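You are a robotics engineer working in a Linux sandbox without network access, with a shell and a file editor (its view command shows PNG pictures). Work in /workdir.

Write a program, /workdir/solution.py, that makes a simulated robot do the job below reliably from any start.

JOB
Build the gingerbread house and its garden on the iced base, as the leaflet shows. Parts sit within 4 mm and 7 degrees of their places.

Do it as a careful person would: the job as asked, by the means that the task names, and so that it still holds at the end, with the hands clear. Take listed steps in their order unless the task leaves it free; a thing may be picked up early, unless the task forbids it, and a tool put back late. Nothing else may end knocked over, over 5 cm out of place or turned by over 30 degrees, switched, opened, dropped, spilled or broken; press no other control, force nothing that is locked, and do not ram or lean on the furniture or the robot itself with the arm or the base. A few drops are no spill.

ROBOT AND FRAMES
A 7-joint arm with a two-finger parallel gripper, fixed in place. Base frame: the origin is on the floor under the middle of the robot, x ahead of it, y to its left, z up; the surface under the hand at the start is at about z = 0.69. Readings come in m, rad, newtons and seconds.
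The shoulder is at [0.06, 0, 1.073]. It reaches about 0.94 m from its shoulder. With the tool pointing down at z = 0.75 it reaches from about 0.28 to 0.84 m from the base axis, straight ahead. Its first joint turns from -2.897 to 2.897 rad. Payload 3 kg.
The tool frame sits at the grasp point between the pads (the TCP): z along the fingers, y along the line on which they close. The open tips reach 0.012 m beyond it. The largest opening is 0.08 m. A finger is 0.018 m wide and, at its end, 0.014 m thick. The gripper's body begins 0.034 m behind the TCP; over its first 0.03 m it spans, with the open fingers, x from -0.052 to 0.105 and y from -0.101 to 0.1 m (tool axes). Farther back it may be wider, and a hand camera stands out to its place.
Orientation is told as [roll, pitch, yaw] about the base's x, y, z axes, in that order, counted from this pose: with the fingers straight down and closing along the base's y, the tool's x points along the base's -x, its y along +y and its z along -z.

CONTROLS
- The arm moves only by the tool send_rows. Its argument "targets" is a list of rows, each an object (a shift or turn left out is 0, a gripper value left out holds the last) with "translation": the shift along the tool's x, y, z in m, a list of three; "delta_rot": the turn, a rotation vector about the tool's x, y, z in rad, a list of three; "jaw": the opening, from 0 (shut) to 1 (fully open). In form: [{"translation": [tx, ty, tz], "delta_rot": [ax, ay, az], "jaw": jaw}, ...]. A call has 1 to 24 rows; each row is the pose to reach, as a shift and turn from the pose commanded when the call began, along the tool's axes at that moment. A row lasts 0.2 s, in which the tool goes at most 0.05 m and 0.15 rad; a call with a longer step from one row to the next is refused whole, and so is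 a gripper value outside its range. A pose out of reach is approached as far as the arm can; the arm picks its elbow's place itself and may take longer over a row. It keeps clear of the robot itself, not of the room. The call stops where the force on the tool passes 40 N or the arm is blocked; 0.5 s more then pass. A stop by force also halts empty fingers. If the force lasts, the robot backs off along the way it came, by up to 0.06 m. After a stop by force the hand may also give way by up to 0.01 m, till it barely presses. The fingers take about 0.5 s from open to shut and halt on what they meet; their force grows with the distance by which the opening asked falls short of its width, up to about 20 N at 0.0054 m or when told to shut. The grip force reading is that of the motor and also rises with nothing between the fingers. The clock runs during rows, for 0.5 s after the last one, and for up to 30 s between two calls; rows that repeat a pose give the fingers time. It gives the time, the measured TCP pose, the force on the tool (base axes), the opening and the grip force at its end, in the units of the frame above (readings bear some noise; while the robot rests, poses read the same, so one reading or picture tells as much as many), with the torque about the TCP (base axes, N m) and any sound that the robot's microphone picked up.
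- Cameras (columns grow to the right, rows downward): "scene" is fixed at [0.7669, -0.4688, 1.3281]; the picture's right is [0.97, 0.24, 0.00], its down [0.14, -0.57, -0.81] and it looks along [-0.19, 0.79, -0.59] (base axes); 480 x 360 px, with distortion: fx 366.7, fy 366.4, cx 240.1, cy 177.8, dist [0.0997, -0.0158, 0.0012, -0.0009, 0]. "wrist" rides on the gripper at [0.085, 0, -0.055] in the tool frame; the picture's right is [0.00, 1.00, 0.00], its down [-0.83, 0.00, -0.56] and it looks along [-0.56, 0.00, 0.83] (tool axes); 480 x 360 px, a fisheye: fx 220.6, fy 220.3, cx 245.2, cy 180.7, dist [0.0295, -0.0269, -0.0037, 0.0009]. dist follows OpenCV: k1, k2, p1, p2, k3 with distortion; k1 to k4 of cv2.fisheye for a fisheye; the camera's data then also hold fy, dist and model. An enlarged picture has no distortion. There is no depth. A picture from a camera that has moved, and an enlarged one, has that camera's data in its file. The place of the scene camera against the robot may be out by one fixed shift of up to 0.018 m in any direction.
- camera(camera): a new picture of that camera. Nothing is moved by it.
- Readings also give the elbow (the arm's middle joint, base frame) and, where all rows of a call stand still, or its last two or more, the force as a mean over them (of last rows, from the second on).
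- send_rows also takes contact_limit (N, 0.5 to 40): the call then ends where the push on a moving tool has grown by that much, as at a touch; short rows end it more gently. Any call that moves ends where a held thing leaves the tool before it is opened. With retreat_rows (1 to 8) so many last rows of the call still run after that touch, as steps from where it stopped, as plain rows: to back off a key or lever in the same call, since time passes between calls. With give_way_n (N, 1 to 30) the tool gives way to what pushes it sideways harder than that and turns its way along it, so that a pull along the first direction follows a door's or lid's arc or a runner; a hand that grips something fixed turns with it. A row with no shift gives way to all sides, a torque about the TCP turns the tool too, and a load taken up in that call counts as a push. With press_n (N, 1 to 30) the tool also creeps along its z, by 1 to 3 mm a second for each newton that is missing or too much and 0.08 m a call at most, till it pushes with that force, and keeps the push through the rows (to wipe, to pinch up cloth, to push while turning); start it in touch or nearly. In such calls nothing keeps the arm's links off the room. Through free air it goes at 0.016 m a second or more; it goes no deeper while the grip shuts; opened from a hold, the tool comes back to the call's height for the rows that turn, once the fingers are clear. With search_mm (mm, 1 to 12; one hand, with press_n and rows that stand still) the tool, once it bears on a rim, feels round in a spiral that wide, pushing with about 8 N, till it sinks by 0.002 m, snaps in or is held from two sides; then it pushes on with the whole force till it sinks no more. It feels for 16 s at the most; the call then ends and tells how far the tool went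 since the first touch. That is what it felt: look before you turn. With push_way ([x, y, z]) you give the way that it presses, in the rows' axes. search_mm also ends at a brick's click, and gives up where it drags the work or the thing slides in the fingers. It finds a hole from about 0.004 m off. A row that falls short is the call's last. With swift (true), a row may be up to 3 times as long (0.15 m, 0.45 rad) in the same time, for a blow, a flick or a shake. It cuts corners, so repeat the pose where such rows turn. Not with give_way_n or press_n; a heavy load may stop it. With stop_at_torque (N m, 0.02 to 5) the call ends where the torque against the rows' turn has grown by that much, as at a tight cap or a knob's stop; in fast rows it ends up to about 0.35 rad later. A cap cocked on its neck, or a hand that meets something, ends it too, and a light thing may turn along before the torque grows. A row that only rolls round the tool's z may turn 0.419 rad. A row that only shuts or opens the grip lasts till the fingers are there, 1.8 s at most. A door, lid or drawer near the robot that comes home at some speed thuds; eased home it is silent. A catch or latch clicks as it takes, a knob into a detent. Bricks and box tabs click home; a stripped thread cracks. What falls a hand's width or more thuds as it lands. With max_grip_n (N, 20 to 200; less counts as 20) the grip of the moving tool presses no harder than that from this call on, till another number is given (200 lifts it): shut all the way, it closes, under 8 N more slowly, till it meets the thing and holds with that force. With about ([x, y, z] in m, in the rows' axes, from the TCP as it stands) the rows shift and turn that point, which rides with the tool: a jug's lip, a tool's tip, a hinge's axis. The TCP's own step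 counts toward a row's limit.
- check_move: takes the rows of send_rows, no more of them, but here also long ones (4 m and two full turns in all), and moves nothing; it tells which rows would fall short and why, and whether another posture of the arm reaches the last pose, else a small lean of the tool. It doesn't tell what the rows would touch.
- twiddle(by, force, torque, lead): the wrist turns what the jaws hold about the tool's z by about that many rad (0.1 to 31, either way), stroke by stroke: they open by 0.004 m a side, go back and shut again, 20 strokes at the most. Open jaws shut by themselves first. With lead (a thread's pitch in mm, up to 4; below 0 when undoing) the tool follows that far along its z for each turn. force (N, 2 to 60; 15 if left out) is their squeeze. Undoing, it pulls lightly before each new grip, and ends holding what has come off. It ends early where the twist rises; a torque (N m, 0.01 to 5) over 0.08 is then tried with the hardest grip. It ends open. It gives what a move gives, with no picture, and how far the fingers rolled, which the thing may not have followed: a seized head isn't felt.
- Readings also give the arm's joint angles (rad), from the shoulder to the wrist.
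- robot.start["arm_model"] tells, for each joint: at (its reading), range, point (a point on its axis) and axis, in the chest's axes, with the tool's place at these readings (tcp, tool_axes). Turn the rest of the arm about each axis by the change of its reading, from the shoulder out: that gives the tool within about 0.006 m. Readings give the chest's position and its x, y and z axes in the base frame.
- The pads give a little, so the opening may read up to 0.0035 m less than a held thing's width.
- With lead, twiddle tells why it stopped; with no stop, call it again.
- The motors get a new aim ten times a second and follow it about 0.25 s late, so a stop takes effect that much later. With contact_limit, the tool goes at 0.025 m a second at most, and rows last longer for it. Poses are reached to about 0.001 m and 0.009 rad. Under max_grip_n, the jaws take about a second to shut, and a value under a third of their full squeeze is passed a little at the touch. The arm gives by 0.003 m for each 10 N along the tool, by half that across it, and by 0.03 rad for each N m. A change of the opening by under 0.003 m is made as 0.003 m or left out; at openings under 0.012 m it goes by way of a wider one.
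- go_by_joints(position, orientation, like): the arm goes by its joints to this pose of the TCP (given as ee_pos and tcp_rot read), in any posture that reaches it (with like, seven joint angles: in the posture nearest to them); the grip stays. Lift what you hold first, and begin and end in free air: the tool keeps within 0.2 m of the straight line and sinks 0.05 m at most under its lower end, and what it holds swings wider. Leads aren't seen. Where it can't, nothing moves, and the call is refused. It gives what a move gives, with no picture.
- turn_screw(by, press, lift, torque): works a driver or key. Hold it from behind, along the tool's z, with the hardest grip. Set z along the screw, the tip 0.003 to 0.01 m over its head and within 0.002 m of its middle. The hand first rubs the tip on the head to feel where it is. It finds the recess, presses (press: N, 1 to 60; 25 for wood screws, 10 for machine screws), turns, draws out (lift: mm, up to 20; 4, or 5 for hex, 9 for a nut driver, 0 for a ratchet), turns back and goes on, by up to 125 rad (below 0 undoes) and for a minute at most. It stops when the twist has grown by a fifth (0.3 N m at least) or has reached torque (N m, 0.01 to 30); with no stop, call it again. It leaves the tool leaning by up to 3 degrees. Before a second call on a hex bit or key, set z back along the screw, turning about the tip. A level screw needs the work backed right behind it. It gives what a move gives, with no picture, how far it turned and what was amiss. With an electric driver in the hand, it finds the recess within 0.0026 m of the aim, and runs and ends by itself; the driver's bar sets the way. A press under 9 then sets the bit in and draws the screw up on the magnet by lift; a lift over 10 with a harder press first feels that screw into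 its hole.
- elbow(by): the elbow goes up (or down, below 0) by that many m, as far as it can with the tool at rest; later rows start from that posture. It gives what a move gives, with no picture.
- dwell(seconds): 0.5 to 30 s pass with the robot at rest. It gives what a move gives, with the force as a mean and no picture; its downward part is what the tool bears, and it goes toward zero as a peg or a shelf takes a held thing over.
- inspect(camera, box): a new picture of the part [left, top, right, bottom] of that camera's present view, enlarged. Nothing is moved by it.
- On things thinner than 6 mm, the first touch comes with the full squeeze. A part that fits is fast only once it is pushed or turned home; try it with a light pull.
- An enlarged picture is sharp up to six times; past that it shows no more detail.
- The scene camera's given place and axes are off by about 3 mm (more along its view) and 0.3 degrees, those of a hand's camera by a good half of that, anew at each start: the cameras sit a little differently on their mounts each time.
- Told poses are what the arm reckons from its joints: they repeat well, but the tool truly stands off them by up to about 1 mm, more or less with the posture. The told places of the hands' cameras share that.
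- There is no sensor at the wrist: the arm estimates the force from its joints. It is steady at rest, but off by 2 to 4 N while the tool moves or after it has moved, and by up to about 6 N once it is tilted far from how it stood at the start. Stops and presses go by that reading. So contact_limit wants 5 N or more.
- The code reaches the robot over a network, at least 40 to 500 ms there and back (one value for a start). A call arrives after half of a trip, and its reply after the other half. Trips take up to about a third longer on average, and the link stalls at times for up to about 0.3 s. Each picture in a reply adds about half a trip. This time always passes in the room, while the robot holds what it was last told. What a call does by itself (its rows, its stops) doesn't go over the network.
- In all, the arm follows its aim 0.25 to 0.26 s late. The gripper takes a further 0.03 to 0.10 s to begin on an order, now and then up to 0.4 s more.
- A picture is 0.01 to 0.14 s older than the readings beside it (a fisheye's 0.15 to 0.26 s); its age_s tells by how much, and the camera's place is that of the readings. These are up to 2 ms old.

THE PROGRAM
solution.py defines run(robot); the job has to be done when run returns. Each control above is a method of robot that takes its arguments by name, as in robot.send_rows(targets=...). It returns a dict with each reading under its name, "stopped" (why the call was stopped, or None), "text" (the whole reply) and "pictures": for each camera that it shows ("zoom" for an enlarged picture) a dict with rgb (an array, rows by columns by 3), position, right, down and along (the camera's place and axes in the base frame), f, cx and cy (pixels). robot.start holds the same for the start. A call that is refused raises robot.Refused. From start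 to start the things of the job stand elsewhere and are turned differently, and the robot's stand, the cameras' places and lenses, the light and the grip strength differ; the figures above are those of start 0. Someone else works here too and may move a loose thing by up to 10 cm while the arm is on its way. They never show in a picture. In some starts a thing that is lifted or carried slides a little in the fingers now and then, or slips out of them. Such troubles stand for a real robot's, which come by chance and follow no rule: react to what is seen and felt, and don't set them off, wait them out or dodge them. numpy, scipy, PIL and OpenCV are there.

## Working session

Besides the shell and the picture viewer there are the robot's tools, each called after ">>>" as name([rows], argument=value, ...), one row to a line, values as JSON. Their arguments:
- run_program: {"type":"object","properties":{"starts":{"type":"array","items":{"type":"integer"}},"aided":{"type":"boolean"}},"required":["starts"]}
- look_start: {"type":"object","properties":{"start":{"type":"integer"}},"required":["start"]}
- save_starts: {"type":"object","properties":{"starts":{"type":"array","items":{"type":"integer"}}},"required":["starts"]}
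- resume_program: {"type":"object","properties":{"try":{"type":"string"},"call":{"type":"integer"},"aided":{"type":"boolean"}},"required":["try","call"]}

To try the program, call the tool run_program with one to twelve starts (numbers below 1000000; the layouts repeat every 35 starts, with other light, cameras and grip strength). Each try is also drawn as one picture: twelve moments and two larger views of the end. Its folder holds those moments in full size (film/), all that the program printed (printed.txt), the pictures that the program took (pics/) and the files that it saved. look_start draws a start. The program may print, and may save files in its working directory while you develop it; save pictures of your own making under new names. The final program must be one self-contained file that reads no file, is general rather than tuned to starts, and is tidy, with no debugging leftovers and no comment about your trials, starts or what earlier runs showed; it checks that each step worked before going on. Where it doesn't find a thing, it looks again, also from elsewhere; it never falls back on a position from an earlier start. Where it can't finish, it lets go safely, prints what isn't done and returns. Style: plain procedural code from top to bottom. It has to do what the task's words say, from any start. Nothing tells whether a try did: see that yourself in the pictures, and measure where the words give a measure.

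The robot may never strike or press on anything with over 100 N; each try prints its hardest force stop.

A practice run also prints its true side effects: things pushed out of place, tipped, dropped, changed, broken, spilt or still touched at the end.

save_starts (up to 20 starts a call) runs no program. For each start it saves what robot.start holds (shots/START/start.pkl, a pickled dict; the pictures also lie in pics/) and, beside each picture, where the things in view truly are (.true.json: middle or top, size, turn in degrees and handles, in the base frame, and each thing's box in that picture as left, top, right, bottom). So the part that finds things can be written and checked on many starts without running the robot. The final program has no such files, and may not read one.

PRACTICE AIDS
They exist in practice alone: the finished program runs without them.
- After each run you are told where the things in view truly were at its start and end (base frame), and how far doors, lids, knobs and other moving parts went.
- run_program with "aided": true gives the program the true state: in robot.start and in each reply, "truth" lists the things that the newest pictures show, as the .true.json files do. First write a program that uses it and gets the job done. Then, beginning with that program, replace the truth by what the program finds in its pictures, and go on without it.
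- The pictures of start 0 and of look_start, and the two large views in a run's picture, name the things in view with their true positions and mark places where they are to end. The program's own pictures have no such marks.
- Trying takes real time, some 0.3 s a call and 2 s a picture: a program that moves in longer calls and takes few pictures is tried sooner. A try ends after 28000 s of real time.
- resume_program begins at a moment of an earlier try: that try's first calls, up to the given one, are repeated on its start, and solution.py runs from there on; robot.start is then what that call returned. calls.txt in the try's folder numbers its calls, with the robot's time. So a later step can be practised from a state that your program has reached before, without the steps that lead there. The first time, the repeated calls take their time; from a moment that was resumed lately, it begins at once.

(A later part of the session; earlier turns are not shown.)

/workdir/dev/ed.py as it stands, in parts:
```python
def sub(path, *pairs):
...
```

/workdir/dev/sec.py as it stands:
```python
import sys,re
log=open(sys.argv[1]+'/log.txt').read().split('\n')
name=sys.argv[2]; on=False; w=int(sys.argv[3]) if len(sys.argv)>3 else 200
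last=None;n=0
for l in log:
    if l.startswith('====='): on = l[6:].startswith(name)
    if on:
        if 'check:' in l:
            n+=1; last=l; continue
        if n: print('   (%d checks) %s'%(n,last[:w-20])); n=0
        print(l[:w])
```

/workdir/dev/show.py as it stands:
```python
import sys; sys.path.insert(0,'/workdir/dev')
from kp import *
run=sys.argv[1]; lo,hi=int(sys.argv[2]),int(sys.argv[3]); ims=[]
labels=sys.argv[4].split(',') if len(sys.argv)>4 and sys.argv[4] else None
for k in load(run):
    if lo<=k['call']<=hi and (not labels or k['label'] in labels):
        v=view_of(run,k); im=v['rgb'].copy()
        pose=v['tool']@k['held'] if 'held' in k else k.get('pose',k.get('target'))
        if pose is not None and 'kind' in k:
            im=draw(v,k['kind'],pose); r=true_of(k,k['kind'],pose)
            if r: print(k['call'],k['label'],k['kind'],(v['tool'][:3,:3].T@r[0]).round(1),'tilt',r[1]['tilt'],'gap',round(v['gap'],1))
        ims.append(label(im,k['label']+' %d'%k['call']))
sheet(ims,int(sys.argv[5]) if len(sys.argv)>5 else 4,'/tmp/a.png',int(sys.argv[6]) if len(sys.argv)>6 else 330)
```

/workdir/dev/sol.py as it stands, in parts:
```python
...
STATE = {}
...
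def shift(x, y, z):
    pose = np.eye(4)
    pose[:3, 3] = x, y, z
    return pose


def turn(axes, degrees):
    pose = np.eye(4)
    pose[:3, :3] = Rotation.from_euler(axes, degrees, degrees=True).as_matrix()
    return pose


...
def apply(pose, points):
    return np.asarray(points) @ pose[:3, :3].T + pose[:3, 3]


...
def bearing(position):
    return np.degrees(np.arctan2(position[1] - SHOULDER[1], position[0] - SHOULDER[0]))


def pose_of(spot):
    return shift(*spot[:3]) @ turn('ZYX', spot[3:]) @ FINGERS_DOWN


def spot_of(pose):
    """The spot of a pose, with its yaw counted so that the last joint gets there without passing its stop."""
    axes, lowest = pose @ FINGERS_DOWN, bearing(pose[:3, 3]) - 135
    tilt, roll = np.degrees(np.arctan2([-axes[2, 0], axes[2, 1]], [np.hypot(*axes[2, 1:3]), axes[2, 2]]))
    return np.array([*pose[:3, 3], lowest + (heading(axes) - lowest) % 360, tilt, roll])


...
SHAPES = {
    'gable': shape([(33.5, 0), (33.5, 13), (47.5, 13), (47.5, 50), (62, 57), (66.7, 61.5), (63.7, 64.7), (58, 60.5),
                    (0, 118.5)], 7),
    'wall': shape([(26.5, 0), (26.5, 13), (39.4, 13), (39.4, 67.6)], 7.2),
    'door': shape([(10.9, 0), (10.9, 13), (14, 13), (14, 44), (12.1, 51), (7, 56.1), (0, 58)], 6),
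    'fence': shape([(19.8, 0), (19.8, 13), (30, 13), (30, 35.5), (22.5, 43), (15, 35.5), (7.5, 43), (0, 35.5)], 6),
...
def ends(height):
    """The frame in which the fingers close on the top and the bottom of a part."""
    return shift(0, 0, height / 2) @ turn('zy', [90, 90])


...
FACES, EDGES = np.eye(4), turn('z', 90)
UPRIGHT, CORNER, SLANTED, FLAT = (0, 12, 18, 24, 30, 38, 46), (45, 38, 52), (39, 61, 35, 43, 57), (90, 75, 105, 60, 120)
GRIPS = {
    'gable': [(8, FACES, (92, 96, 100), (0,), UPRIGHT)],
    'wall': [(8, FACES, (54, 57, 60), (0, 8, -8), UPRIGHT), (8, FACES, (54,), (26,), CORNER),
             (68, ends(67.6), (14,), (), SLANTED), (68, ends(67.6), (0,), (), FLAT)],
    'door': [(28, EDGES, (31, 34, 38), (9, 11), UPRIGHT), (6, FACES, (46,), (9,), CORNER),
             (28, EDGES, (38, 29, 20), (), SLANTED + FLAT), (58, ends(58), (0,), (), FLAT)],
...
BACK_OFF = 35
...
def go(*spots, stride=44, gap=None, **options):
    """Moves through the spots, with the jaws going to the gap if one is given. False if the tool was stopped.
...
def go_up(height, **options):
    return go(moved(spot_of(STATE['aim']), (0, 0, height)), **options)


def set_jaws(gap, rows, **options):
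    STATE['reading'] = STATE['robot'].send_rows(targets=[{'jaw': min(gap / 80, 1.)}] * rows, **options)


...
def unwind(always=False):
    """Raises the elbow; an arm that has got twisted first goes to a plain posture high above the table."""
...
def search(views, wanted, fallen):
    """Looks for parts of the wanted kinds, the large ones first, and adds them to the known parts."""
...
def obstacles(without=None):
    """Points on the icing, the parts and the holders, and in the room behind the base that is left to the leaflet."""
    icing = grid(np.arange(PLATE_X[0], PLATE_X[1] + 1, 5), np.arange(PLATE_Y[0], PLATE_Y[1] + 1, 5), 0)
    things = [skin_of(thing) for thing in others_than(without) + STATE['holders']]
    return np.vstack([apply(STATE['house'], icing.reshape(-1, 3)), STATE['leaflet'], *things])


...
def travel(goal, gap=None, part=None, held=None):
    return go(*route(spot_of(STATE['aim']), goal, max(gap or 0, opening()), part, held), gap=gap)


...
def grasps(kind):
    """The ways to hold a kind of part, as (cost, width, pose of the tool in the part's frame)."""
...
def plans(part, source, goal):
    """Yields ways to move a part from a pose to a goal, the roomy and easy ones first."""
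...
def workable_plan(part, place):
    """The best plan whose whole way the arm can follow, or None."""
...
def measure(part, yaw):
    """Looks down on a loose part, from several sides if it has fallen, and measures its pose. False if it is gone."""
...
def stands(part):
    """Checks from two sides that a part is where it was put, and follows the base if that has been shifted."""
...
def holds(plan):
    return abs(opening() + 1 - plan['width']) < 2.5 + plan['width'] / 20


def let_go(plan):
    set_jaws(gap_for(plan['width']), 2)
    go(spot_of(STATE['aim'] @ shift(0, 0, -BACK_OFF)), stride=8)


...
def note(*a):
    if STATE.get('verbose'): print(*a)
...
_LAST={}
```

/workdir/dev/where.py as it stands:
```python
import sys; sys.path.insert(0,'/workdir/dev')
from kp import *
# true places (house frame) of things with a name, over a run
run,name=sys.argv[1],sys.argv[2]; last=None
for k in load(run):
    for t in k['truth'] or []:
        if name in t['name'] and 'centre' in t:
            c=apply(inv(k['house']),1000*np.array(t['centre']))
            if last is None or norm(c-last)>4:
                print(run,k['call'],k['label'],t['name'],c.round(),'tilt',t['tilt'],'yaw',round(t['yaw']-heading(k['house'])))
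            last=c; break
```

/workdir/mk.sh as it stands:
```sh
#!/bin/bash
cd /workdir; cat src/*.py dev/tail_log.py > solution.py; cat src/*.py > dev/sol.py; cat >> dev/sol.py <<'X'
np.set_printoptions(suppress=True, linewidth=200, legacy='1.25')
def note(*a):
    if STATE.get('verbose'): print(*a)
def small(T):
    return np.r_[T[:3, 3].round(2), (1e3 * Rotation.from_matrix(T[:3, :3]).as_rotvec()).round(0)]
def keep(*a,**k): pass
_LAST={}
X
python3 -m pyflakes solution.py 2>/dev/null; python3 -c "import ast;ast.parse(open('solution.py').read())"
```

View /tmp/a.png

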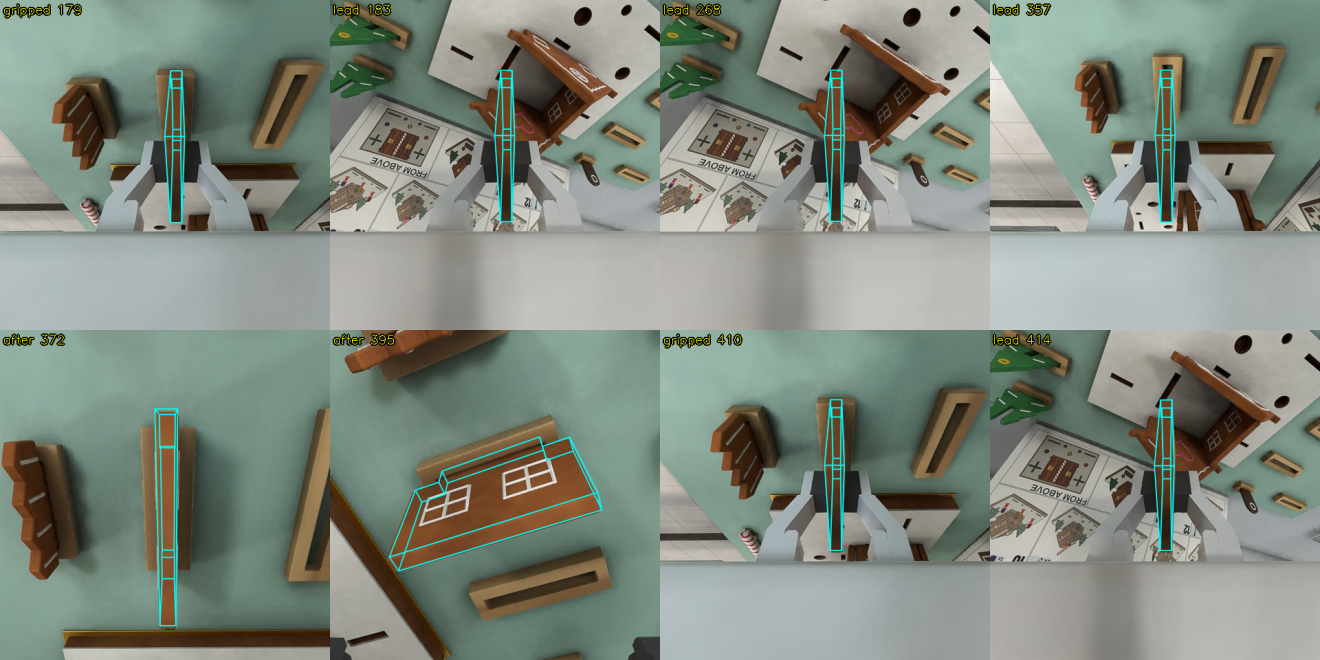

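```bash
cd /workdir; python3 - <<'E'
import glob,re,collections
C=collections.Counter()
for f in sorted(glob.glob('runs/01[567]_start*/log.txt')):
    step=None;seq=[]
    def flush():
        global seq
        if seq:
            C[(step.split()[-1],len(seq)>1)]+=1
            if len(seq)>1: print(f[5:16],step,' '.join(seq)[:230])
        seq=[]
    for l in open(f):
        if l.startswith('====='): flush(); step=' '.join(l.split()[1:-2])
        elif l.startswith('carried'): flush()
        elif l.startswith('lower'):
            m=re.match(r'lower \((.*?)\) \[(.*?)\]',l); v=m.group(2).split()
            seq.append('(%s)%s'%(m.group(1).replace(' ',''),v[2]))
    flush()
print(sorted(C.items()))
E
```

```text
015_start1/ right wall (0,0)11.4 (0,-6)12.7 (0,0)-0.1
015_start1/ door (0,0)13.3 (0,-6)13.4 (0,0)0.7
015_start12 heart gable (0,0)20.2 (0,-6)32.9 (0,0)20.2
015_start13 right fence (0,0)11.6 (0,-6)13.1 (0,0)11.6 (0,1.3)12.9 (0,-1.3)0.3
015_start2/ yellow gumdrop (0,0)23.2 (0,-6)15.6 (0,0)11.5
015_start3/ left wall (0,0)11.5 (0,-6)12.8 (0,0)0.1
015_start3/ right wall (0,0)11.8 (0,-6)12.6 (0,0)0.1
015_start3/ door (0,0)12.1 (0,-6)12.4 (0,0)12.2 (0,1.3)12.3 (0,-1.3)12.5 (2,0)12.1 (-2,0)12. (0,2.6)12.2 (0,-2.6)12.2 (2,1.5)12.2 (-2,-1.5)-0.6
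015_start3/ yellow gumdrop (0,0)12.7 (0,-6)15. (0,0)5.5
015_start4/ left fence (0,0)12.4 (0,-6)12.7 (0,0)-0.2
015_start6/ right wall (0,0)14.9 (0,-6)27.8 (0,0)14.9
015_start7/ heart gable (0,0)19.7 (0,-6)32.6 (0,0)19.7
015_start7/ door (0,0)11.1 (0,-6)12.6 (0,0)-0.1
016_start16 purple gumdrop (0,0)26.1 (0,-6)25.9 (0,0)26. (0,1.3)26. (0,-1.3)26.3 (2,0)26.2 (-2,0)25.9 (0,2.6)26.2 (0,-2.6)26.4 (2,1.5)25.8 (-2,-1.5)26.1 (2,-1.5)26.1 (-2,1.5)26.2 (4,0)26.2 (-4,0)26.4
016_start16 purple gumdrop (0,0)26.1 (0,-6)26.2 (0,0)26.2 (0,1.3)26. (0,-1.3)26.2 (2,0)26.1 (-2,0)26.2 (0,2.6)26.3 (0,-2.6)21.6
016_start16 purple gumdrop (0,0)19.6 (0,-6)19.5 (0,0)19.7 (0,1.3)19.5 (0,-1.3)19.6 (2,0)19.5 (-2,0)19.3 (0,2.6)19.4 (0,-2.6)19.4 (2,1.5)19.5 (-2,-1.5)19.3 (2,-1.5)19.4 (-2,1.5)19.6 (4,0)19.4 (-4,0)19.4
016_start16 purple gumdrop (0,0)19.1 (0,-6)19.3 (0,0)19.1 (0,1.3)19.5 (0,-1.3)19.4 (2,0)19.4 (-2,0)19.3 (0,2.6)19.3 (0,-2.6)19.4 (2,1.5)19.2 (-2,-1.5)19.3 (2,-1.5)19.3 (-2,1.5)19.4 (4,0)19.6 (-4,0)19.4
016_start16 purple gumdrop (0,0)18.9 (0,-6)18.6 (0,0)18.6 (0,1.3)18.7 (0,-1.3)18.6 (2,0)18.6 (-2,0)18.5 (0,2.6)18.6 (0,-2.6)18.5 (2,1.5)18.7 (-2,-1.5)18.6 (2,-1.5)18.6 (-2,1.5)18.7 (4,0)18.5 (-4,0)18.6
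016_start16 purple gumdrop (0,0)18.6 (0,-6)18.6 (0,0)18.8 (0,1.3)19.1 (0,-1.3)18.7 (2,0)18.6 (-2,0)18.6 (0,2.6)18.8 (0,-2.6)18.6 (2,1.5)18.5 (-2,-1.5)18.6 (2,-1.5)18.7 (-2,1.5)18.6 (4,0)18.8 (-4,0)18.6
016_start16 purple gumdrop (0,0)19.6 (0,-6)19.7 (0,0)19.7 (0,1.3)19.5 (0,-1.3)19.6 (2,0)19.6 (-2,0)19.7 (0,2.6)19.6 (0,-2.6)19.5 (2,1.5)19.5 (-2,-1.5)19.5 (2,-1.5)19.6 (-2,1.5)19.7 (4,0)19.4 (-4,0)19.5
016_start16 purple gumdrop (0,0)19.6 (0,-6)19.4 (0,0)19.6 (0,1.3)19.7 (0,-1.3)19.4 (2,0)19.3 (-2,0)19.7 (0,2.6)19.5 (0,-2.6)19.6 (2,1.5)19.6 (-2,-1.5)19.5 (2,-1.5)19.3 (-2,1.5)19.6 (4,0)19.4 (-4,0)19.6
016_start16 purple gumdrop (0,0)20. (0,-6)19.9 (0,0)19.8 (0,1.3)19.9 (0,-1.3)20.1 (2,0)20. (-2,0)19.7 (0,2.6)19.8 (0,-2.6)20. (2,1.5)20.1 (-2,-1.5)19.8 (2,-1.5)19.9 (-2,1.5)19.8 (4,0)20.1 (-4,0)19.7
016_start16 purple gumdrop (0,0)19.9 (0,-6)19.9 (0,0)19.8 (0,1.3)20. (0,-1.3)19.9 (2,0)20. (-2,0)19.9 (0,2.6)19.9 (0,-2.6)20. (2,1.5)20. (-2,-1.5)19.8 (2,-1.5)19.9 (-2,1.5)20.1 (4,0)19.7 (-4,0)19.9
016_start2/ red gumdrop (0,0)10.9 (0,-6)13.6 (0,0)5.
016_start7/ right tree top (0,0)26. (0,0)25.9 (0,1.3)12.6
016_start8/ yellow gumdrop (0,0)36.6 (0,-6)34.6 (0,0)36.3 (0,1.3)37.2 (0,-1.3)35.6 (2,0)36.3 (-2,0)36.9 (0,2.6)37.6 (0,-2.6)35.6 (2,1.5)37. (-2,-1.5)36.2 (2,-1.5)35.9 (-2,1.5)37. (4,0)36.2 (-4,0)36.3
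016_start8/ yellow gumdrop (0,0)36.2 (0,-6)34.4 (0,0)36.4 (0,1.3)37. (0,-1.3)36.6 (2,0)36.5 (-2,0)36.6 (0,2.6)37.5 (0,-2.6)35.4 (2,1.5)37.2 (-2,-1.5)36.7 (2,-1.5)35.4 (-2,1.5)37.1 (4,0)36.1 (-4,0)36.9
016_start8/ yellow gumdrop (0,0)35.9 (0,-6)13.1 (0,0)4.8
017_start37 left wall (0,0)12.6 (0,-6)12.5 (0,0)12.5 (0,1.3)12.5 (0,-1.3)12.6 (2,0)12.4 (-2,0)-0.4
017_start37 right tree top (0,0)25. (0,0)13.5
017_start37 red gumdrop (0,0)11.4 (0,-6)12.8 (0,0)11.4 (0,1.3)12.7 (0,-1.3)6.8
017_start37 yellow gumdrop (0,0)12.9 (0,-6)12.9 (0,0)13. (0,1.3)12.5 (0,-1.3)7.2
017_start37 left post (0,0)13.3 (0,-6)13.2 (0,0)0.4
017_start37 right fence (0,0)10.7 (0,-6)12.3 (0,0)11.4 (0,1.3)12.3 (0,-1.3)-0.4
017_start38 left wall (0,0)11.1 (0,-6)12.6 (0,0)11.3 (0,1.3)11.4 (0,-1.3)12.7 (2,0)12.6 (-2,0)12.6 (0,2.6)13.2 (0,-2.6)13.1 (2,1.5)13.2 (-2,-1.5)13. (2,-1.5)13.3 (-2,1.5)12. (4,0)13. (-4,0)12.9
017_start38 left wall (0,0)13.2 (0,-6)13. (0,0)12.1 (0,1.3)0.1
017_start38 right wall (0,0)12.3 (0,-6)12.2 (0,0)11.6 (0,1.3)-0.4
017_start38 door (0,0)12.6 (0,-6)15.6 (0,0)2.6
017_start38 right post (0,0)11.7 (0,-6)13.8 (0,0)13.6 (0,1.3)0.8
017_start41 right tree top (0,0)26. (0,0)25.9 (0,1.3)25.7 (0,-1.3)26. (2,0)25.8 (-2,0)12.6
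017_start42 right wall (0,0)13.5 (0,-6)13.9 (0,0)13.8 (0,1.3)13.5 (0,-1.3)13.1 (2,0)13.7 (-2,0)13.7 (0,2.6)13.7 (0,-2.6)13.5 (2,1.5)13.8 (-2,-1.5)13.9 (2,-1.5)14.1 (-2,1.5)13.5 (4,0)13.9 (-4,0)14.
017_start42 right wall (0,0)13.6 (0,-6)14. (0,0)12.7 (0,1.3)12.5 (0,-1.3)13.1 (2,0)13.7 (-2,0)13.4 (0,2.6)13.9 (0,-2.6)13.3 (2,1.5)13.8 (-2,-1.5)13.6 (2,-1.5)13.8 (-2,1.5)13.6 (4,0)14.2 (-4,0)14.
017_start52 door (0,0)11.7 (0,-6)12.6 (0,0)-0.2
[(('door', False), 17), (('door', True), 5), (('fence', False), 46), (('fence', True), 3), (('foot', False), 56), (('gable', False), 58), (('gable', True), 2), (('gumdrop', False), 87), (('gumdrop', True), 18), (('panel', False), 52), (('post', False), 44), (('post', True), 2), (('stick', False), 25), (('top', False), 51), (('top', True), 3), (('wall', False), 51), (('wall', True), 10)]
```

```bash
cd /workdir; python3 dev/show.py 017_start53 400 470 look,pregrasp,gripped 6 260; python3 dev/where.py 017_start53 'roof panel'
```

```text
423 look tree top [ 0.7 -0.4  0. ] tilt 93 gap 79.8
423 look tree top [-0.4  0.6  0.3] tilt 93 gap 79.8
423 look tree top [0.6 0.6 0.1] tilt 93 gap 79.8
423 look tree top [0.5 0.6 0.3] tilt 93 gap 79.8
426 pregrasp tree top [ 0.1  0.3 -0.1] tilt 93 gap 42.6
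433 gripped tree top [-10.4   2.8  10.3] tilt 93 gap 0.0
452 look tree top [-0.1 13.9  0. ] tilt 93 gap 80.1
452 look tree top [ -4.5 -13.1   1.1] tilt 93 gap 80.1
452 look tree top [-13.2   2.3   3.5] tilt 93 gap 80.1
452 look tree top [-13.2   2.3  -3.6] tilt 93 gap 80.1
455 pregrasp tree top [-0.4 -0.2  0.7] tilt 93 gap 42.1
460 gripped tree top [-2.5  7.5  6.5] tilt 93 gap 0.0
017_start53 26 survey roof panel [205. -75.  -6.] tilt 0 yaw 0
017_start53 460 gripped roof panel [196. -72.  -6.] tilt 0 yaw 4
017_start53 520 gripped roof panel [190. -67.  -6.] tilt 0 yaw 7
```

View /tmp/a.png

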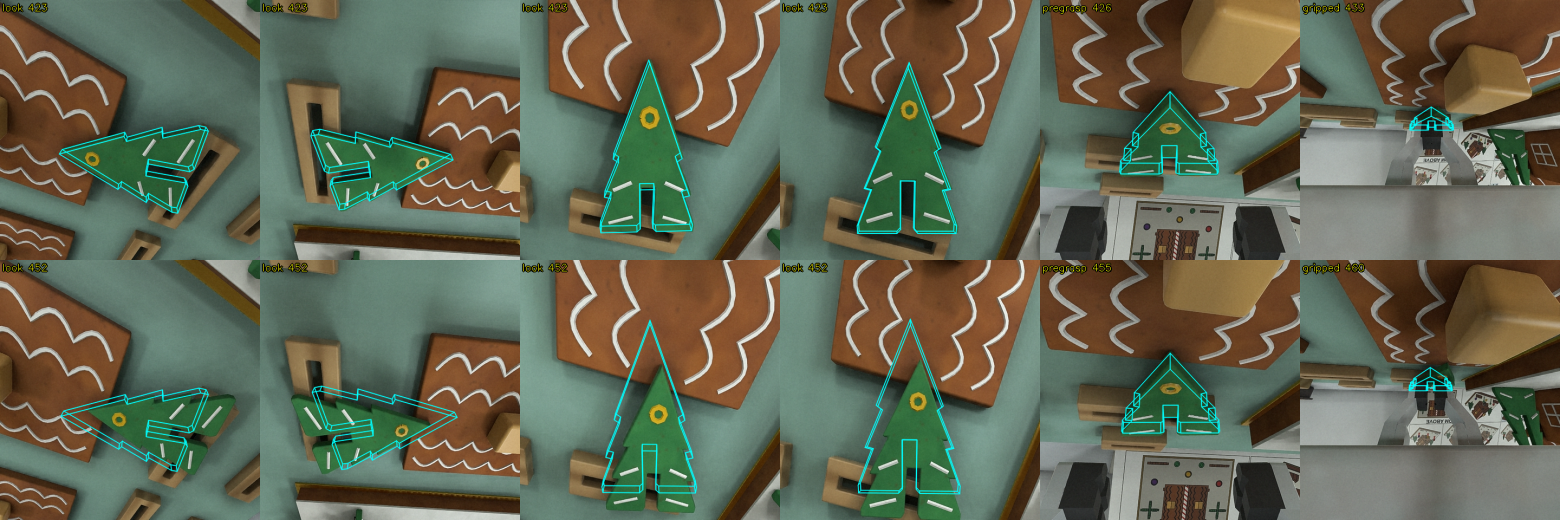

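```bash
cd /workdir; python3 - <<'E'
import glob,re,collections
for f in sorted(glob.glob('runs/01[3-7]_start*/log.txt')):
    step=None;plan=None;tries=0;L=open(f).read().split('\n')
    for i,l in enumerate(L):
        if l.startswith('====='): step=' '.join(l.split()[1:-2]);tries=l.split()[-2]
        elif l.startswith('plan'): plan=l
        elif (l.startswith('grip') or l.startswith('PICK FAILED') and not L[i-1].startswith('grip')) and tries!='0':
            m=re.search(r'\] (\d+) \[(.*?)\] \[(.*?)\] \[(.*?)\] (\w+)',plan)
            if not m: continue
            nxt=[x for x in L[i+1:i+12] if x.startswith(('PICK','carried','LOST'))]
            res=l[:11] if l.startswith('PICK') else (nxt[0].split()[0] if nxt else '?')
            print(f[5:16],step,'w',m.group(1),' '.join(m.group(2).split()),'pick z/tilt',m.group(3).split()[2],m.group(3).split()[4:],'put tilt',m.group(4).split()[4],m.group(5),'open',l.split(']')[1].split()[0][:4],res)
E
```

```text
014_start1/ door w 28 0. 11. 38. pick z/tilt 740. ['30.'] put tilt 30. final open 0.0 PICK
015_start12 right roof panel w 22 0. 0. 23. pick z/tilt 725. ['0.'] put tilt -45. final open 21.1 carried
015_start14 yellow gumdrop w 17 0. 0. 25. pick z/tilt 727. ['-30.'] put tilt -30. final open 16.8 carried
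015_start6/ red gumdrop w 17 0. 0. 25. pick z/tilt 727. ['-12.'] put tilt -12. final open 16.7 carried
016_start15 left roof panel w 22 0. 0. 23. pick z/tilt 725. ['-0.', '0.'] put tilt -45. final open 21.1 carried
016_start15 right roof panel w 22 0. 0. 23. pick z/tilt 735. ['-16.', '-0.'] put tilt -45. final open 21.1 carried
016_start15 yellow gumdrop w 17 -7. 0. 0. pick z/tilt 739. ['60.', '0.'] put tilt -29. STATION open 16.5 carried
016_start15 yellow gumdrop w 17 -7. 0. 25. pick z/tilt 718. ['31.', '1.'] put tilt 29. STATION open 16.5 carried
016_start15 yellow gumdrop w 17 -7. 0. 12. pick z/tilt 718. ['-11.', '3.'] put tilt -15. STATION open 16.8 carried
016_start15 yellow gumdrop w 17 -7. 0. 25. pick z/tilt 718. ['32.', '-1.'] put tilt 29. STATION open 16.8 carried
016_start15 yellow gumdrop w 17 -7. 0. 12. pick z/tilt 719. ['-9.', '-4.'] put tilt -15. STATION open 16.8 carried
016_start15 purple gumdrop w 17 7. 0. 0. pick z/tilt 737. ['27.', '3.'] put tilt 29. STATION open 16.5 carried
016_start15 purple gumdrop w 17 -7. 0. 25. pick z/tilt 718. ['32.', '-1.'] put tilt 29. STATION open 16.8 carried
016_start15 purple gumdrop w 17 -7. 0. 25. pick z/tilt 718. ['31.', '1.'] put tilt 29. STATION open 16.5 carried
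016_start15 purple gumdrop w 17 -7. 0. 25. pick z/tilt 718. ['30.', '-2.'] put tilt 29. STATION open 16.2 carried
016_start15 purple gumdrop w 17 -7. 0. 12. pick z/tilt 718. ['-13.', '-2.'] put tilt -15. STATION open 16.5 carried
016_start15 right fence w 60 -0. -13. 30. pick z/tilt 732. ['-4.', '-0.'] put tilt 29. STATION open 57.1 carried
016_start15 right fence w 60 -0. -13. 32. pick z/tilt 719. ['50.', '-1.'] put tilt -39. final open 57.1 carried
016_start16 left wall w 8 0. 0. 54. pick z/tilt 756. ['0.', '-0.'] put tilt 0. final open 7.4 carried
016_start16 right tree top w 6 0. 0. 57. pick z/tilt 759. ['-0.', '0.'] put tilt 0. final open 5.2 carried
016_start16 left roof panel w 22 0. 0. 23. pick z/tilt 742. ['0.', '-0.'] put tilt 45. final open 0.0 PICK
016_start16 left roof panel w 22 0. 0. 23. pick z/tilt 742. ['-0.', '-0.'] put tilt 45. final open 0.0 PICK
016_start16 left roof panel w 22 0. 0. 23. pick z/tilt 743. ['0.', '-0.'] put tilt 45. final open 0.0 PICK
016_start16 left roof panel w 22 0. 0. 23. pick z/tilt 743. ['0.', '-0.'] put tilt 45. final open 0.0 PICK
016_start16 left roof panel w 22 0. 0. 23. pick z/tilt 742. ['0.', '-0.'] put tilt 45. final open 0.0 PICK
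016_start16 right roof panel w 22 0. 0. 23. pick z/tilt 724. ['0.', '0.'] put tilt 45. final open 21.2 carried
016_start16 ridge stick w 12 24. 0. 18. pick z/tilt 737. ['19.', '-1.'] put tilt 20. final open 10.6 carried
016_start16 yellow gumdrop w 17 -7. 0. 0. pick z/tilt 740. ['53.', '22.'] put tilt -29. STATION open 16.6 carried
016_start16 yellow gumdrop w 29 0. 7. 14. pick z/tilt 717. ['-3.', '0.'] put tilt 0. STATION open 27.7 carried
016_start16 yellow gumdrop w 17 -7. 0. 12. pick z/tilt 718. ['-10.', '3.'] put tilt -15. STATION open 16.7 carried
016_start16 yellow gumdrop w 17 -7. 0. 25. pick z/tilt 718. ['29.', '-1.'] put tilt 29. STATION open 16.7 carried
016_start16 purple gumdrop w 17 0. 0. 25. pick z/tilt 727. ['-13.', '-3.'] put tilt -12. final open 16.7 carried
016_start16 purple gumdrop w 17 0. 0. 25. pick z/tilt 759. ['-24.', '1.'] put tilt -12. final open 16.6 carried
016_start16 purple gumdrop w 17 0. 0. 25. pick z/tilt 756. ['-25.', '2.'] put tilt -12. final open 16.7 carried
016_start16 purple gumdrop w 17 0. 0. 25. pick z/tilt 755. ['-25.', '2.'] put tilt -12. final open 16.6 carried
016_start16 purple gumdrop w 17 0. 0. 25. pick z/tilt 755. ['-26.', '1.'] put tilt -12. final open 16.7 carried
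016_start17 door w 28 0. 11. 34. pick z/tilt 736. ['30.', '0.'] put tilt 30. final open 26.7 LOST
016_start17 left roof panel w 22 0. 0. 23. pick z/tilt 725. ['-0.', '0.'] put tilt -45. final open 20.2 LOST
016_start17 left roof panel w 22 0. 0. 23. pick z/tilt 723. ['0.', '3.'] put tilt 45. final open 20.2 carried
016_start17 right roof panel w 22 0. 0. 23. pick z/tilt 726. ['0.', '1.'] put tilt -45. final open 20.7 carried
016_start17 ridge stick w 12 0. 0. 18. pick z/tilt 718. ['20.', '-2.'] put tilt 20. final open 10.1 carried
016_start17 red gumdrop w 17 7. 0. 0. pick z/tilt 745. ['-42.', '-1.'] put tilt 51. STATION open 16.2 carried
016_start17 red gumdrop w 17 7. 0. 12. pick z/tilt 719. ['9.', '1.'] put tilt 15. STATION open 16.6 carried
016_start17 red gumdrop w 17 7. 0. 25. pick z/tilt 718. ['-28.', '-0.'] put tilt 61. final open 16.6 carried
016_start17 yellow gumdrop w 17 0. 0. 25. pick z/tilt 727. ['-30.', '-0.'] put tilt -30. final open 16.0 LOST
016_start17 yellow gumdrop w 17 0. 0. 25. pick z/tilt 727. ['-30.', '-0.'] put tilt -30. final open 16.2 carried
016_start17 left post w 10 0. 0. 42. pick z/tilt 744. ['-30.', '0.'] put tilt -30. final open 9.2 carried
016_start17 left fence w 60 -0. -12. 30. pick z/tilt 726. ['38.', '-1.'] put tilt -35. STATION open 56.7 carried
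016_start17 left fence w 6 0. 0. 31. pick z/tilt 733. ['12.', '-0.'] put tilt 12. final open 5.5 carried
016_start2/ left roof panel w 22 0. 0. 23. pick z/tilt 725. ['0.', '-0.'] put tilt 45. final open 21.1 carried
016_start2/ right roof panel w 22 0. 0. 23. pick z/tilt 725. ['0.', '-0.'] put tilt -45. final open 21.1 carried
016_start2/ ridge stick w 12 0. 0. 16. pick z/tilt 716. ['-0.', '0.'] put tilt -0. final open 10.8 carried
016_start2/ red gumdrop w 17 0. 0. 25. pick z/tilt 746. ['-9.', '4.'] put tilt -12. final open 16.8 carried
016_start2/ purple gumdrop w 17 0. 0. 25. pick z/tilt 745. ['-16.', '-0.'] put tilt -12. final open 16.6 carried
016_start7/ yellow gumdrop w 17 0. 0. 25. pick z/tilt 728. ['-25.', '-4.'] put tilt -30. final open 16.7 carried
016_start7/ purple gumdrop w 17 7. 0. 25. pick z/tilt 736. ['-32.', '-0.'] put tilt 61. final open 16.7 carried
016_start8/ left roof panel w 22 0. 0. 23. pick z/tilt 725. ['0.', '-0.'] put tilt 45. final open 21.2 carried
016_start8/ ridge stick w 12 0. 0. 16. pick z/tilt 716. ['1.', '-3.'] put tilt -0. final open 10.7 carried
016_start8/ ridge stick w 12 -24. 0. 16. pick z/tilt 744. ['-9.', '0.'] put tilt -0. final open 24.9 PICK FAILED
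016_start8/ red gumdrop w 17 -4. 0. 25. pick z/tilt 727. ['-3.', '-0.'] put tilt -0. final open 16.8 carried
016_start8/ yellow gumdrop w 17 0. 0. 25. pick z/tilt 745. ['-19.', '-1.'] put tilt -18. final open 16.8 carried
016_start8/ yellow gumdrop w 17 0. 0. 25. pick z/tilt 745. ['-18.', '1.'] put tilt -18. final open 16.8 carried
016_start8/ purple gumdrop w 17 0. 0. 25. pick z/tilt 727. ['-1.', '-0.'] put tilt -0. final open 16.5 carried
017_start37 right roof panel w 22 0. 0. 22. pick z/tilt 724. ['0.', '-0.'] put tilt -45. final open 21.1 carried
017_start37 yellow gumdrop w 17 -4. 0. 22. pick z/tilt 723. ['-24.', '0.'] put tilt -24. final open 16.8 carried
017_start38 yellow gumdrop w 17 -4. 0. 22. pick z/tilt 723. ['-24.', '-0.'] put tilt -24. final open 16.7 carried
017_start42 right wall w 8 0. 0. 54. pick z/tilt 755. ['-0.', '-0.'] put tilt 0. final open 7.4 carried
017_start45 red gumdrop w 17 0. 0. 22. pick z/tilt 724. ['-12.', '-0.'] put tilt -12. final open 16.8 carried
017_start53 right tree top w 31 0. 13. 43. pick z/tilt 728. ['-29.', '-0.'] put tilt 61. final open 0.0 PICK
017_start53 right tree top w 31 0. 13. 43. pick z/tilt 729. ['-29.', '-0.'] put tilt 61. final open 0.0 PICK
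017_start53 right tree top w 31 0. 13. 43. pick z/tilt 729. ['-29.', '-0.'] put tilt 61. final open 0.0 PICK
017_start53 right tree top w 31 0. 13. 43. pick z/tilt 729. ['-29.', '-0.'] put tilt 61. final open 0.0 PICK
```

```bash
cd /workdir; cat dev/slips.py; python3 dev/slips.py $(ls runs | grep 017_) 2>&1 | tail -20; for x in '37 right roof panel' '37 yellow gumdrop' '38 yellow gumdrop' '45 red gumdrop'; do set -- $x; s=$1; shift; echo "## $x"; python3 dev/sec.py runs/017_start$s "$*" 130 | grep -v 'check\|^base\|unw\|send_rows' | head -24; done
```

```text
import sys; sys.path.insert(0,'/workdir/dev')
from kp import *
n=0
for run in sys.argv[1:]:
    run=run.rstrip('/').split('/')[-1]
    try: K=load(run)
    except Exception: continue
    first=None
    for k in K:
        if k['label'] in('gripped','lead'):
            pose=k['view']['tool']@k['held']
            r=true_of(k,k['kind'],pose)
            want=np.degrees(np.arccos(min(1,pose[2,2])))
            cur=(k['view']['tool'][:3,:3].T@r[0],r[1]['tilt']-want) if r and norm(r[0])<40 else None
            if k['label']=='gripped': first=cur
            if k['label']=='lead' and cur and first:
                n+=1
                if norm(cur[0]-first[0])>2.2 or abs(cur[1]-first[1])>1.6 or norm(cur[0])>3 or abs(cur[1])>2.1:
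                    print(run,k['call'],'t',round(k['time']),'%-12s'%k['kind'],first[0].round(1),round(first[1],1),'->',cur[0].round(1),round(cur[1],1),'gravity',(-k['view']['tool'][2,:3]).round(1),'gap',round(k['view']['gap'],1))
print(n,'carries')
017_start37 431 t 563 tree top     [ 0.2 -0.3 -0.7] 1.0 -> [-1.1  1.8 -1.7] 0.6 gravity [0. 0. 1.] gap 5.3
017_start38 464 t 627 tree top     [ 2.6  0.4 -0.4] -0.3 -> [ 0.4 -1.1 -0.5] -0.3 gravity [ 0. -0.  1.] gap 5.3
017_start38 570 t 771 roof panel   [-1.4 -0.3 -0.3] -0.1 -> [-0.9  0.6  4. ] -0.6 gravity [-0.7 -0.   0.7] gap 21.3
017_start41 218 t 328 door         [ 0.6  0.  -0.6] -0.0 -> [ 0.1 -0.4  2.4] 1.9 gravity [-0.5  0.   0.9] gap 26.4
017_start41 429 t 624 roof panel   [-0.9  0.3 -0.6] -0.1 -> [1.5 0.1 1.2] -4.8 gravity [ 0.7 -0.   0.7] gap 21.2
017_start41 544 t 773 red gumdrop  [ 0.1  0.4 -1. ] -0.2 -> [0.1 0.2 2.1] -0.2 gravity [ 0.2 -0.   1. ] gap 16.8
017_start41 654 t 933 purple gumdrop [-0.5 -0.5 -0.9] -0.1 -> [ 0.8 -0.3  1.9] -0.2 gravity [0.2 0.  1. ] gap 16.4
175 carries
## 37 right roof panel
===== right roof panel 0 639.4
plan 1 0.6 [6.9 6.9] 22 [ 0.  0. 22.] [713. -41. 724. -45.  -0.   0.] [569. 210. 815. -45.  45.   0.] final
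look 1 [0.99] [-1.75 -1.39  0.   -0.   -0.   -1.  ]
plan 1 0.3 [6.9 6.9] 22 [ 0.  0. 22.] [711. -41. 724. -45.  -0.   0.] [569. 210. 815. -45.  45.   0.] final
there 0.11 212
===== right roof panel 1 648.7
plan 1 0.3 [6.9 6.9] 22 [ 0.  0. 22.] [711. -41. 724. -45.  -0.   0.] [569. 210. 815. -45.  45.   0.] final
look 1 [0.08] [  1.74  -0.91   0.    -0.    -0.   -33.  ]
===== right roof panel 2 653.0
roof panel [0.52, 0.52, 0.4, 0.36, 0.16, 0.16, 0.15, 0.15]
found [[ 0. -0.  1.]] [263. -99. -18.]
===== right roof panel 3 673.3
plan 1 0.5 [6.9 6.9] 22 [ 0.  0. 22.] [655. -16. 724. 133.   0.  -0.] [569. 210. 815. 135. -45.  -0.] final
look 1 [1.0] [-0.23  0.07  0.    0.    0.   -0.  ]
plan 1 0.3 [6.9 6.9] 22 [ 0.  0. 22.] [655. -16. 724. 133.   0.  -0.] [569. 210. 815. 135. -45.  -0.] final
there 0.94 229
grip [ 0.81 -0.56 -0.51  7.   -0.   -2.  ] 21.1 [-0.36, 0.787, 0.302, 1.955, -0.475, 0.463, -2.035]
carried 21.1 [-0.476, 0.757, 0.749, 1.899, 0.183, 1.098, -2.248]
lower (0, 0) [0.8 0.4 0.3] False [1.3, -0.8, -1.1] 21.1
stands 2 0.96 399 3.6
## 37 yellow gumdrop
===== yellow gumdrop 0 833.8
plan 23 17.3 [7.2 6.7] 17 [ 0.  0. 27.] [145. 349. 728.   5.  46.   0.] [ 475.  177.  733. -105.   46.    0.] final
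look 1 [0.98] [  0.68  -0.33  -0.    -0.     0.   -48.  ]
plan 5 10.8 [9.7 6.2] 17 [-4.  0. 22.] [141. 348. 723.  17. -24.   0.] [472. 174. 728.  45. -24.  -0.] final
===== yellow gumdrop 1 866.3
plan 1 10.1 [8.  6.2] 17 [-4.  0. 22.] [149. 350. 723. 182. -24.  -0.] [472. 174. 728.  45. -24.  -0.] final
look 1 [0.98] [ -1.5    1.39   0.     0.    -0.   149.  ]
plan 1 10.9 [9.7 6.2] 17 [-4.  0. 22.] [140. 348. 723.  -4. -24.   0.] [472. 174. 728.  45. -24.  -0.] final
there 0.99 116
grip [ 0.15 -0.27  0.16 -7.   -2.   -4.  ] 16.8 [1.838, 0.73, -0.044, 2.342, 2.023, -0.421, -0.168]
carried 16.8 [0.33, 0.541, -0.148, 2.625, -0.693, -0.485, 0.12]
lower (0, 0) [ 0.6 -0.4 12.9] True [1.6, -0.1, 2.7] 16.8
lower (0, -6) [-4.  -4.5 12.9] True [1.9, -0.9, 0.7] 16.8
lower (0, 0) [ 0.  -0.3 13. ] True [0.2, -1.4, 2.3] 16.8
lower (0, 1.3) [ 0.8  0.7 12.5] True [-0.2, -1.4, 2.1] 16.8
lower (0, -1.3) [-0.9 -1.5  7.2] False [-1.0, -2.3, 1.2] 16.8
stands 2 0.86 114 0.4
## 38 yellow gumdrop
===== yellow gumdrop 0 884.4
plan 1 9.0 [9.7 6.2] 17 [-4.  0. 22.] [183. 397. 723. -10. -24.  -0.] [469. 242. 728.  45. -24.  -0.] final
look 1 [0.98] [ 1.03  0.02  0.   -0.   -0.   56.  ]
plan 1 8.4 [9.7 6.2] 17 [-4.  0. 22.] [183. 398. 723.  -7. -24.  -0.] [469. 242. 728.  45. -24.  -0.] final
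there 0.99 114
grip [-0.33  0.36  0.14 -5.    3.   -2.  ] 16.7 [2.185, 0.703, -0.667, 2.581, -0.003, 0.045, 1.749]
PICK FAILED [-0.33  0.36  0.14 -5.    3.   -2.  ] 16.7
===== yellow gumdrop 1 913.8
plan 1 8.4 [9.7 6.2] 17 [-4.  0. 22.] [183. 398. 723.  -7. -24.  -0.] [469. 242. 728.  45. -24.  -0.] final
look 1 [0.98] [ 0.12 -0.78 -0.   -0.   -0.    6.  ]
plan 1 8.4 [9.7 6.2] 17 [-4.  0. 22.] [184. 398. 723.  -6. -24.  -0.] [469. 242. 728.  45. -24.  -0.] final
there 0.99 113
grip [-0.26  0.03 -0.21 -3.    1.   -3.  ] 16.7 [2.185, 0.703, -0.668, 2.581, -0.016, 0.049, 1.752]
carried 16.7 [0.89, 0.653, -0.569, 2.482, -0.96, -0.567, 0.675]
lower (0, 0) [-0.2  0.7  7.8] False [-1.9, 2.9, 0.2] 16.7
stands 2 0.87 117 1.8
## 45 red gumdrop
===== red gumdrop 0 658.1
plan 1 2.4 [9.7 6.4] 17 [ 0.  0. 22.] [515.  62. 724. -50. -12.  -0.] [459. 296. 729.  -0. -12.  -0.] final
look 1 [0.0] [ 0.  0.  0.  0.  0. -0.]
===== red gumdrop 1 663.7
red gumdrop [0.91, 0.9, 0.6, 0.57, 0.49, 0.36]
found [[0. 0. 1.]] [ 170. -126.  -18.]
===== red gumdrop 2 683.6
plan 1 2.6 [9.7 6.4] 17 [ 0.  0. 22.] [602.  65. 724.  35. -12.   0.] [459. 296. 729.  -0. -12.  -0.] final
look 1 [0.98] [ 0.98  0.14  0.   -0.    0.   64.  ]
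plan 1 2.0 [9.7 6.4] 17 [ 0.  0. 22.] [602.  66. 724.  24. -12.  -0.] [459. 296. 729.  -0. -12.  -0.] final
there 0.95 127
grip [-0.21  0.21  0.13  2.    1.   -2.  ] 16.8 [0.227, 0.677, -0.009, 2.213, 0.752, 0.065, -0.941]
carried 16.7 [1.096, 0.522, -0.342, 2.454, 0.333, 0.049, 0.469]
lower (0, 0) [-0.2 -0.1  7.5] False [1.4, 0.3, 0.7] 16.7
stands 2 0.93 117 0.6
```

```bash
cd /workdir/dev; cat ed.py; python3 - <<'E'
from ed import sub
sub('b_model',
("""FEELING = [(0, 0), (0, 1.3), (0, -1.3), (2, 0), (-2, 0), (0, 2.6), (0, -2.6), (2, 1.5), (-2, -1.5), (2, -1.5),
           (-2, 1.5), (4, 0), (-4, 0)]
""","""# The offsets, along and across a slot, at which a part that meets the rim is tried again.
FEELING = sorted(((1.1 * (i + j % 2 / 2), j) for i, j in product(range(-3, 3), range(-2, 3))), key=norm)[:19]
"""),
("""    'tree foot': [(6, FACES, (42, 45, 48), (0, 5, -5), UPRIGHT), (43, EDGES, (36,), (), SLANTED + FLAT),
                  (67, ends(67), (0,), (), FLAT)],
    'tree top': [(6, FACES, (57, 60, 63), (0,), UPRIGHT), (31, EDGES, (43,), (), SLANTED + FLAT),
                 (74, ends(74), (0,), (), FLAT)],
""","""    'tree foot': [(6, FACES, (42, 45, 48), (0, 5, -5), UPRIGHT), (43, EDGES, (33,), (), (61, 57, 70, 90)),
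                  (43, EDGES, (38.5,), (), (39, 35, 43, 119)), (67, ends(67), (0,), (), FLAT)],
    'tree top': [(6, FACES, (57, 60, 63), (0,), UPRIGHT), (31, EDGES, (38.5,), (), (61, 57, 70, 90)),
                 (31, EDGES, (44,), (), (39, 35, 43, 119)), (43, EDGES, (20,), (), (61, 70, 90)),
                 (74, ends(74), (0,), (), FLAT)],
"""))
sub('f_plan',
(("    \"\"\"The ways to hold a kind of part, as","def plans("),
'''    """The ways to hold a kind of part, as (cost, width, pose of the tool in the part's frame, family)."""
    found = []
    for family, (width, frame, heights, offsets, tilts) in enumerate(GRIPS[kind]):
        for z, tilt in product(heights, tilts):
            tip = np.abs(apply(turn('y', tilt), [(9, 0, 12), (-9, 0, 12)])[:, 0]).max()
            lying = tip + 1.2 - SHAPES[kind]['skin'][:, 1].max()
            for x in offsets or (lying, lying - 4):
                awkward = tilt / 12 + abs(x) / 3 if offsets else tilts.index(tilt) / 2 + (x - lying) / 2
                found += [(5 * family + (z - heights[0]) / 2 + awkward, width,
                           frame @ pose_of([side * x, 0, z, 0, side * tilt, 0]), family)
                          for side in (1, -1)[:1 + bool(x or tilt)]]
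    return found


'''),
("""    kind, others, choices = part['kind'], obstacles(part), grasps(part['kind'])
""","""    kind, others = part['kind'], obstacles(part)
    choices = [grasp for grasp in grasps(kind) if part.get('missed', []).count(grasp[3]) < 2]
"""),
("for index, (cost, _, grasp) in enumerate(choices):","for index, (cost, _, grasp, _) in enumerate(choices):"),
("""            yield dict(goal, cost=cost, width=choices[index][1], grasp=choices[index][2],
                       source=poses[0][s0], spin=turn('z', spins[s1]), room=(room(0, s0, index), room(1, s1, index)))
""","""            _, width, grasp, family = choices[index]
            note_room = (room(0, s0, index), room(1, s1, index))
            yield dict(goal, cost=cost, width=width, grasp=grasp, family=family, source=poses[0][s0],
                       room=note_room,
                       spin=turn('z', spins[s1]))
"""))
sub('g_job',
("""        if holds(plan) and go_up(20, stride=4) and holds(plan):
            return held
""","""        part['missed'] = [] if holds(plan) or not part['fallen'] else part.get('missed', []) + [plan['family']]
        if holds(plan) and go_up(20, stride=4) and holds(plan):
            return held
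"""),
(("    plan = None if part['fallen'] else workable_plan(part, place)\n","    if plan is None: _LAST"),
"""    first = None if part['fallen'] else workable_plan(part, place)
    if not measure(part, spot_of(first['source'] @ first['grasp'])[3] if first else bearing(part['pose'][:3, 3]) + 45):
        return False
    plan = first and workable_plan(part, place)
    if not plan or plan['cost'] > first['cost'] + 3 or plan['place'] is None:
        unwind(always=True)
        plan = workable_plan(part, place)
"""),
("""        if _LAST.pop('noplan', 0): return False
        unwind()
""","""        if _LAST.pop('noplan', 0): return False
        unwind(always=True)
"""),
("""    unwind()
    if point is not None and norm(""","""    if point is not None and norm("""),
("""def prepare(robot):""",'''def straighten(gable):
    """Sets a gable upright if a wall has tipped it in its slot, by closing the fingers on it where it should be."""
    for _ in range(2):
        unwind(always=True)
        plan = None if stands(gable) else workable_plan(gable, gable['place'])
        if plan is None:
            return
        hand = plan['source'] @ plan['grasp']
        note('STRAIGHTEN')
        if travel(spot_of(hand @ shift(0, 0, -BACK_OFF)), 38) and go(spot_of(hand), stride=4, contact_limit=8):
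            set_jaws(0, 3, max_grip_n=20)
        let_go(plan)


def prepare(robot):'''),
("""            left.remove(name)
""","""            left.remove(name)
            for part in STATE['parts']:
                if name == 'right wall' and part['kind'] == 'gable':
                    straighten(part)
"""))
E
cd ..; ./mk.sh; cd dev; python3 -c "
from sol import *
print([(round(a,2),b) for a,b in FEELING])"
```

```text
def sub(path, *pairs):
    path='/workdir/src/'+path if '/' not in path else path
    s=open(path).read()
    for a,b in pairs:
        if isinstance(a,tuple):
            assert s.count(a[0])==1,(path,a,s.count(a[0])); i=s.index(a[0]); a=s[i:s.index(a[1],i)] if a[1] else s[i:]
        assert s.count(a)==1,(path,a,s.count(a))
        s=s.replace(a,b)
    open(path,'w').write(s)
[(0, 0), (0, 1.3), (0, -1.3), (2, 0), (-2, 0), (0, 2.6), (0, -2.6), (2, 1.5), (-2, -1.5), (2, -1.5), (-2, 1.5), (4, 0), (-4, 0)]Traceback (most recent call last):
  File "<stdin>", line 2, in <module>
  File "/workdir/dev/ed.py", line 3, in sub
    s=open(path).read()
      ~~~~^^^^^^
FileNotFoundError: [Errno 2] No such file or directory: '/workdir/src/b_model'
```

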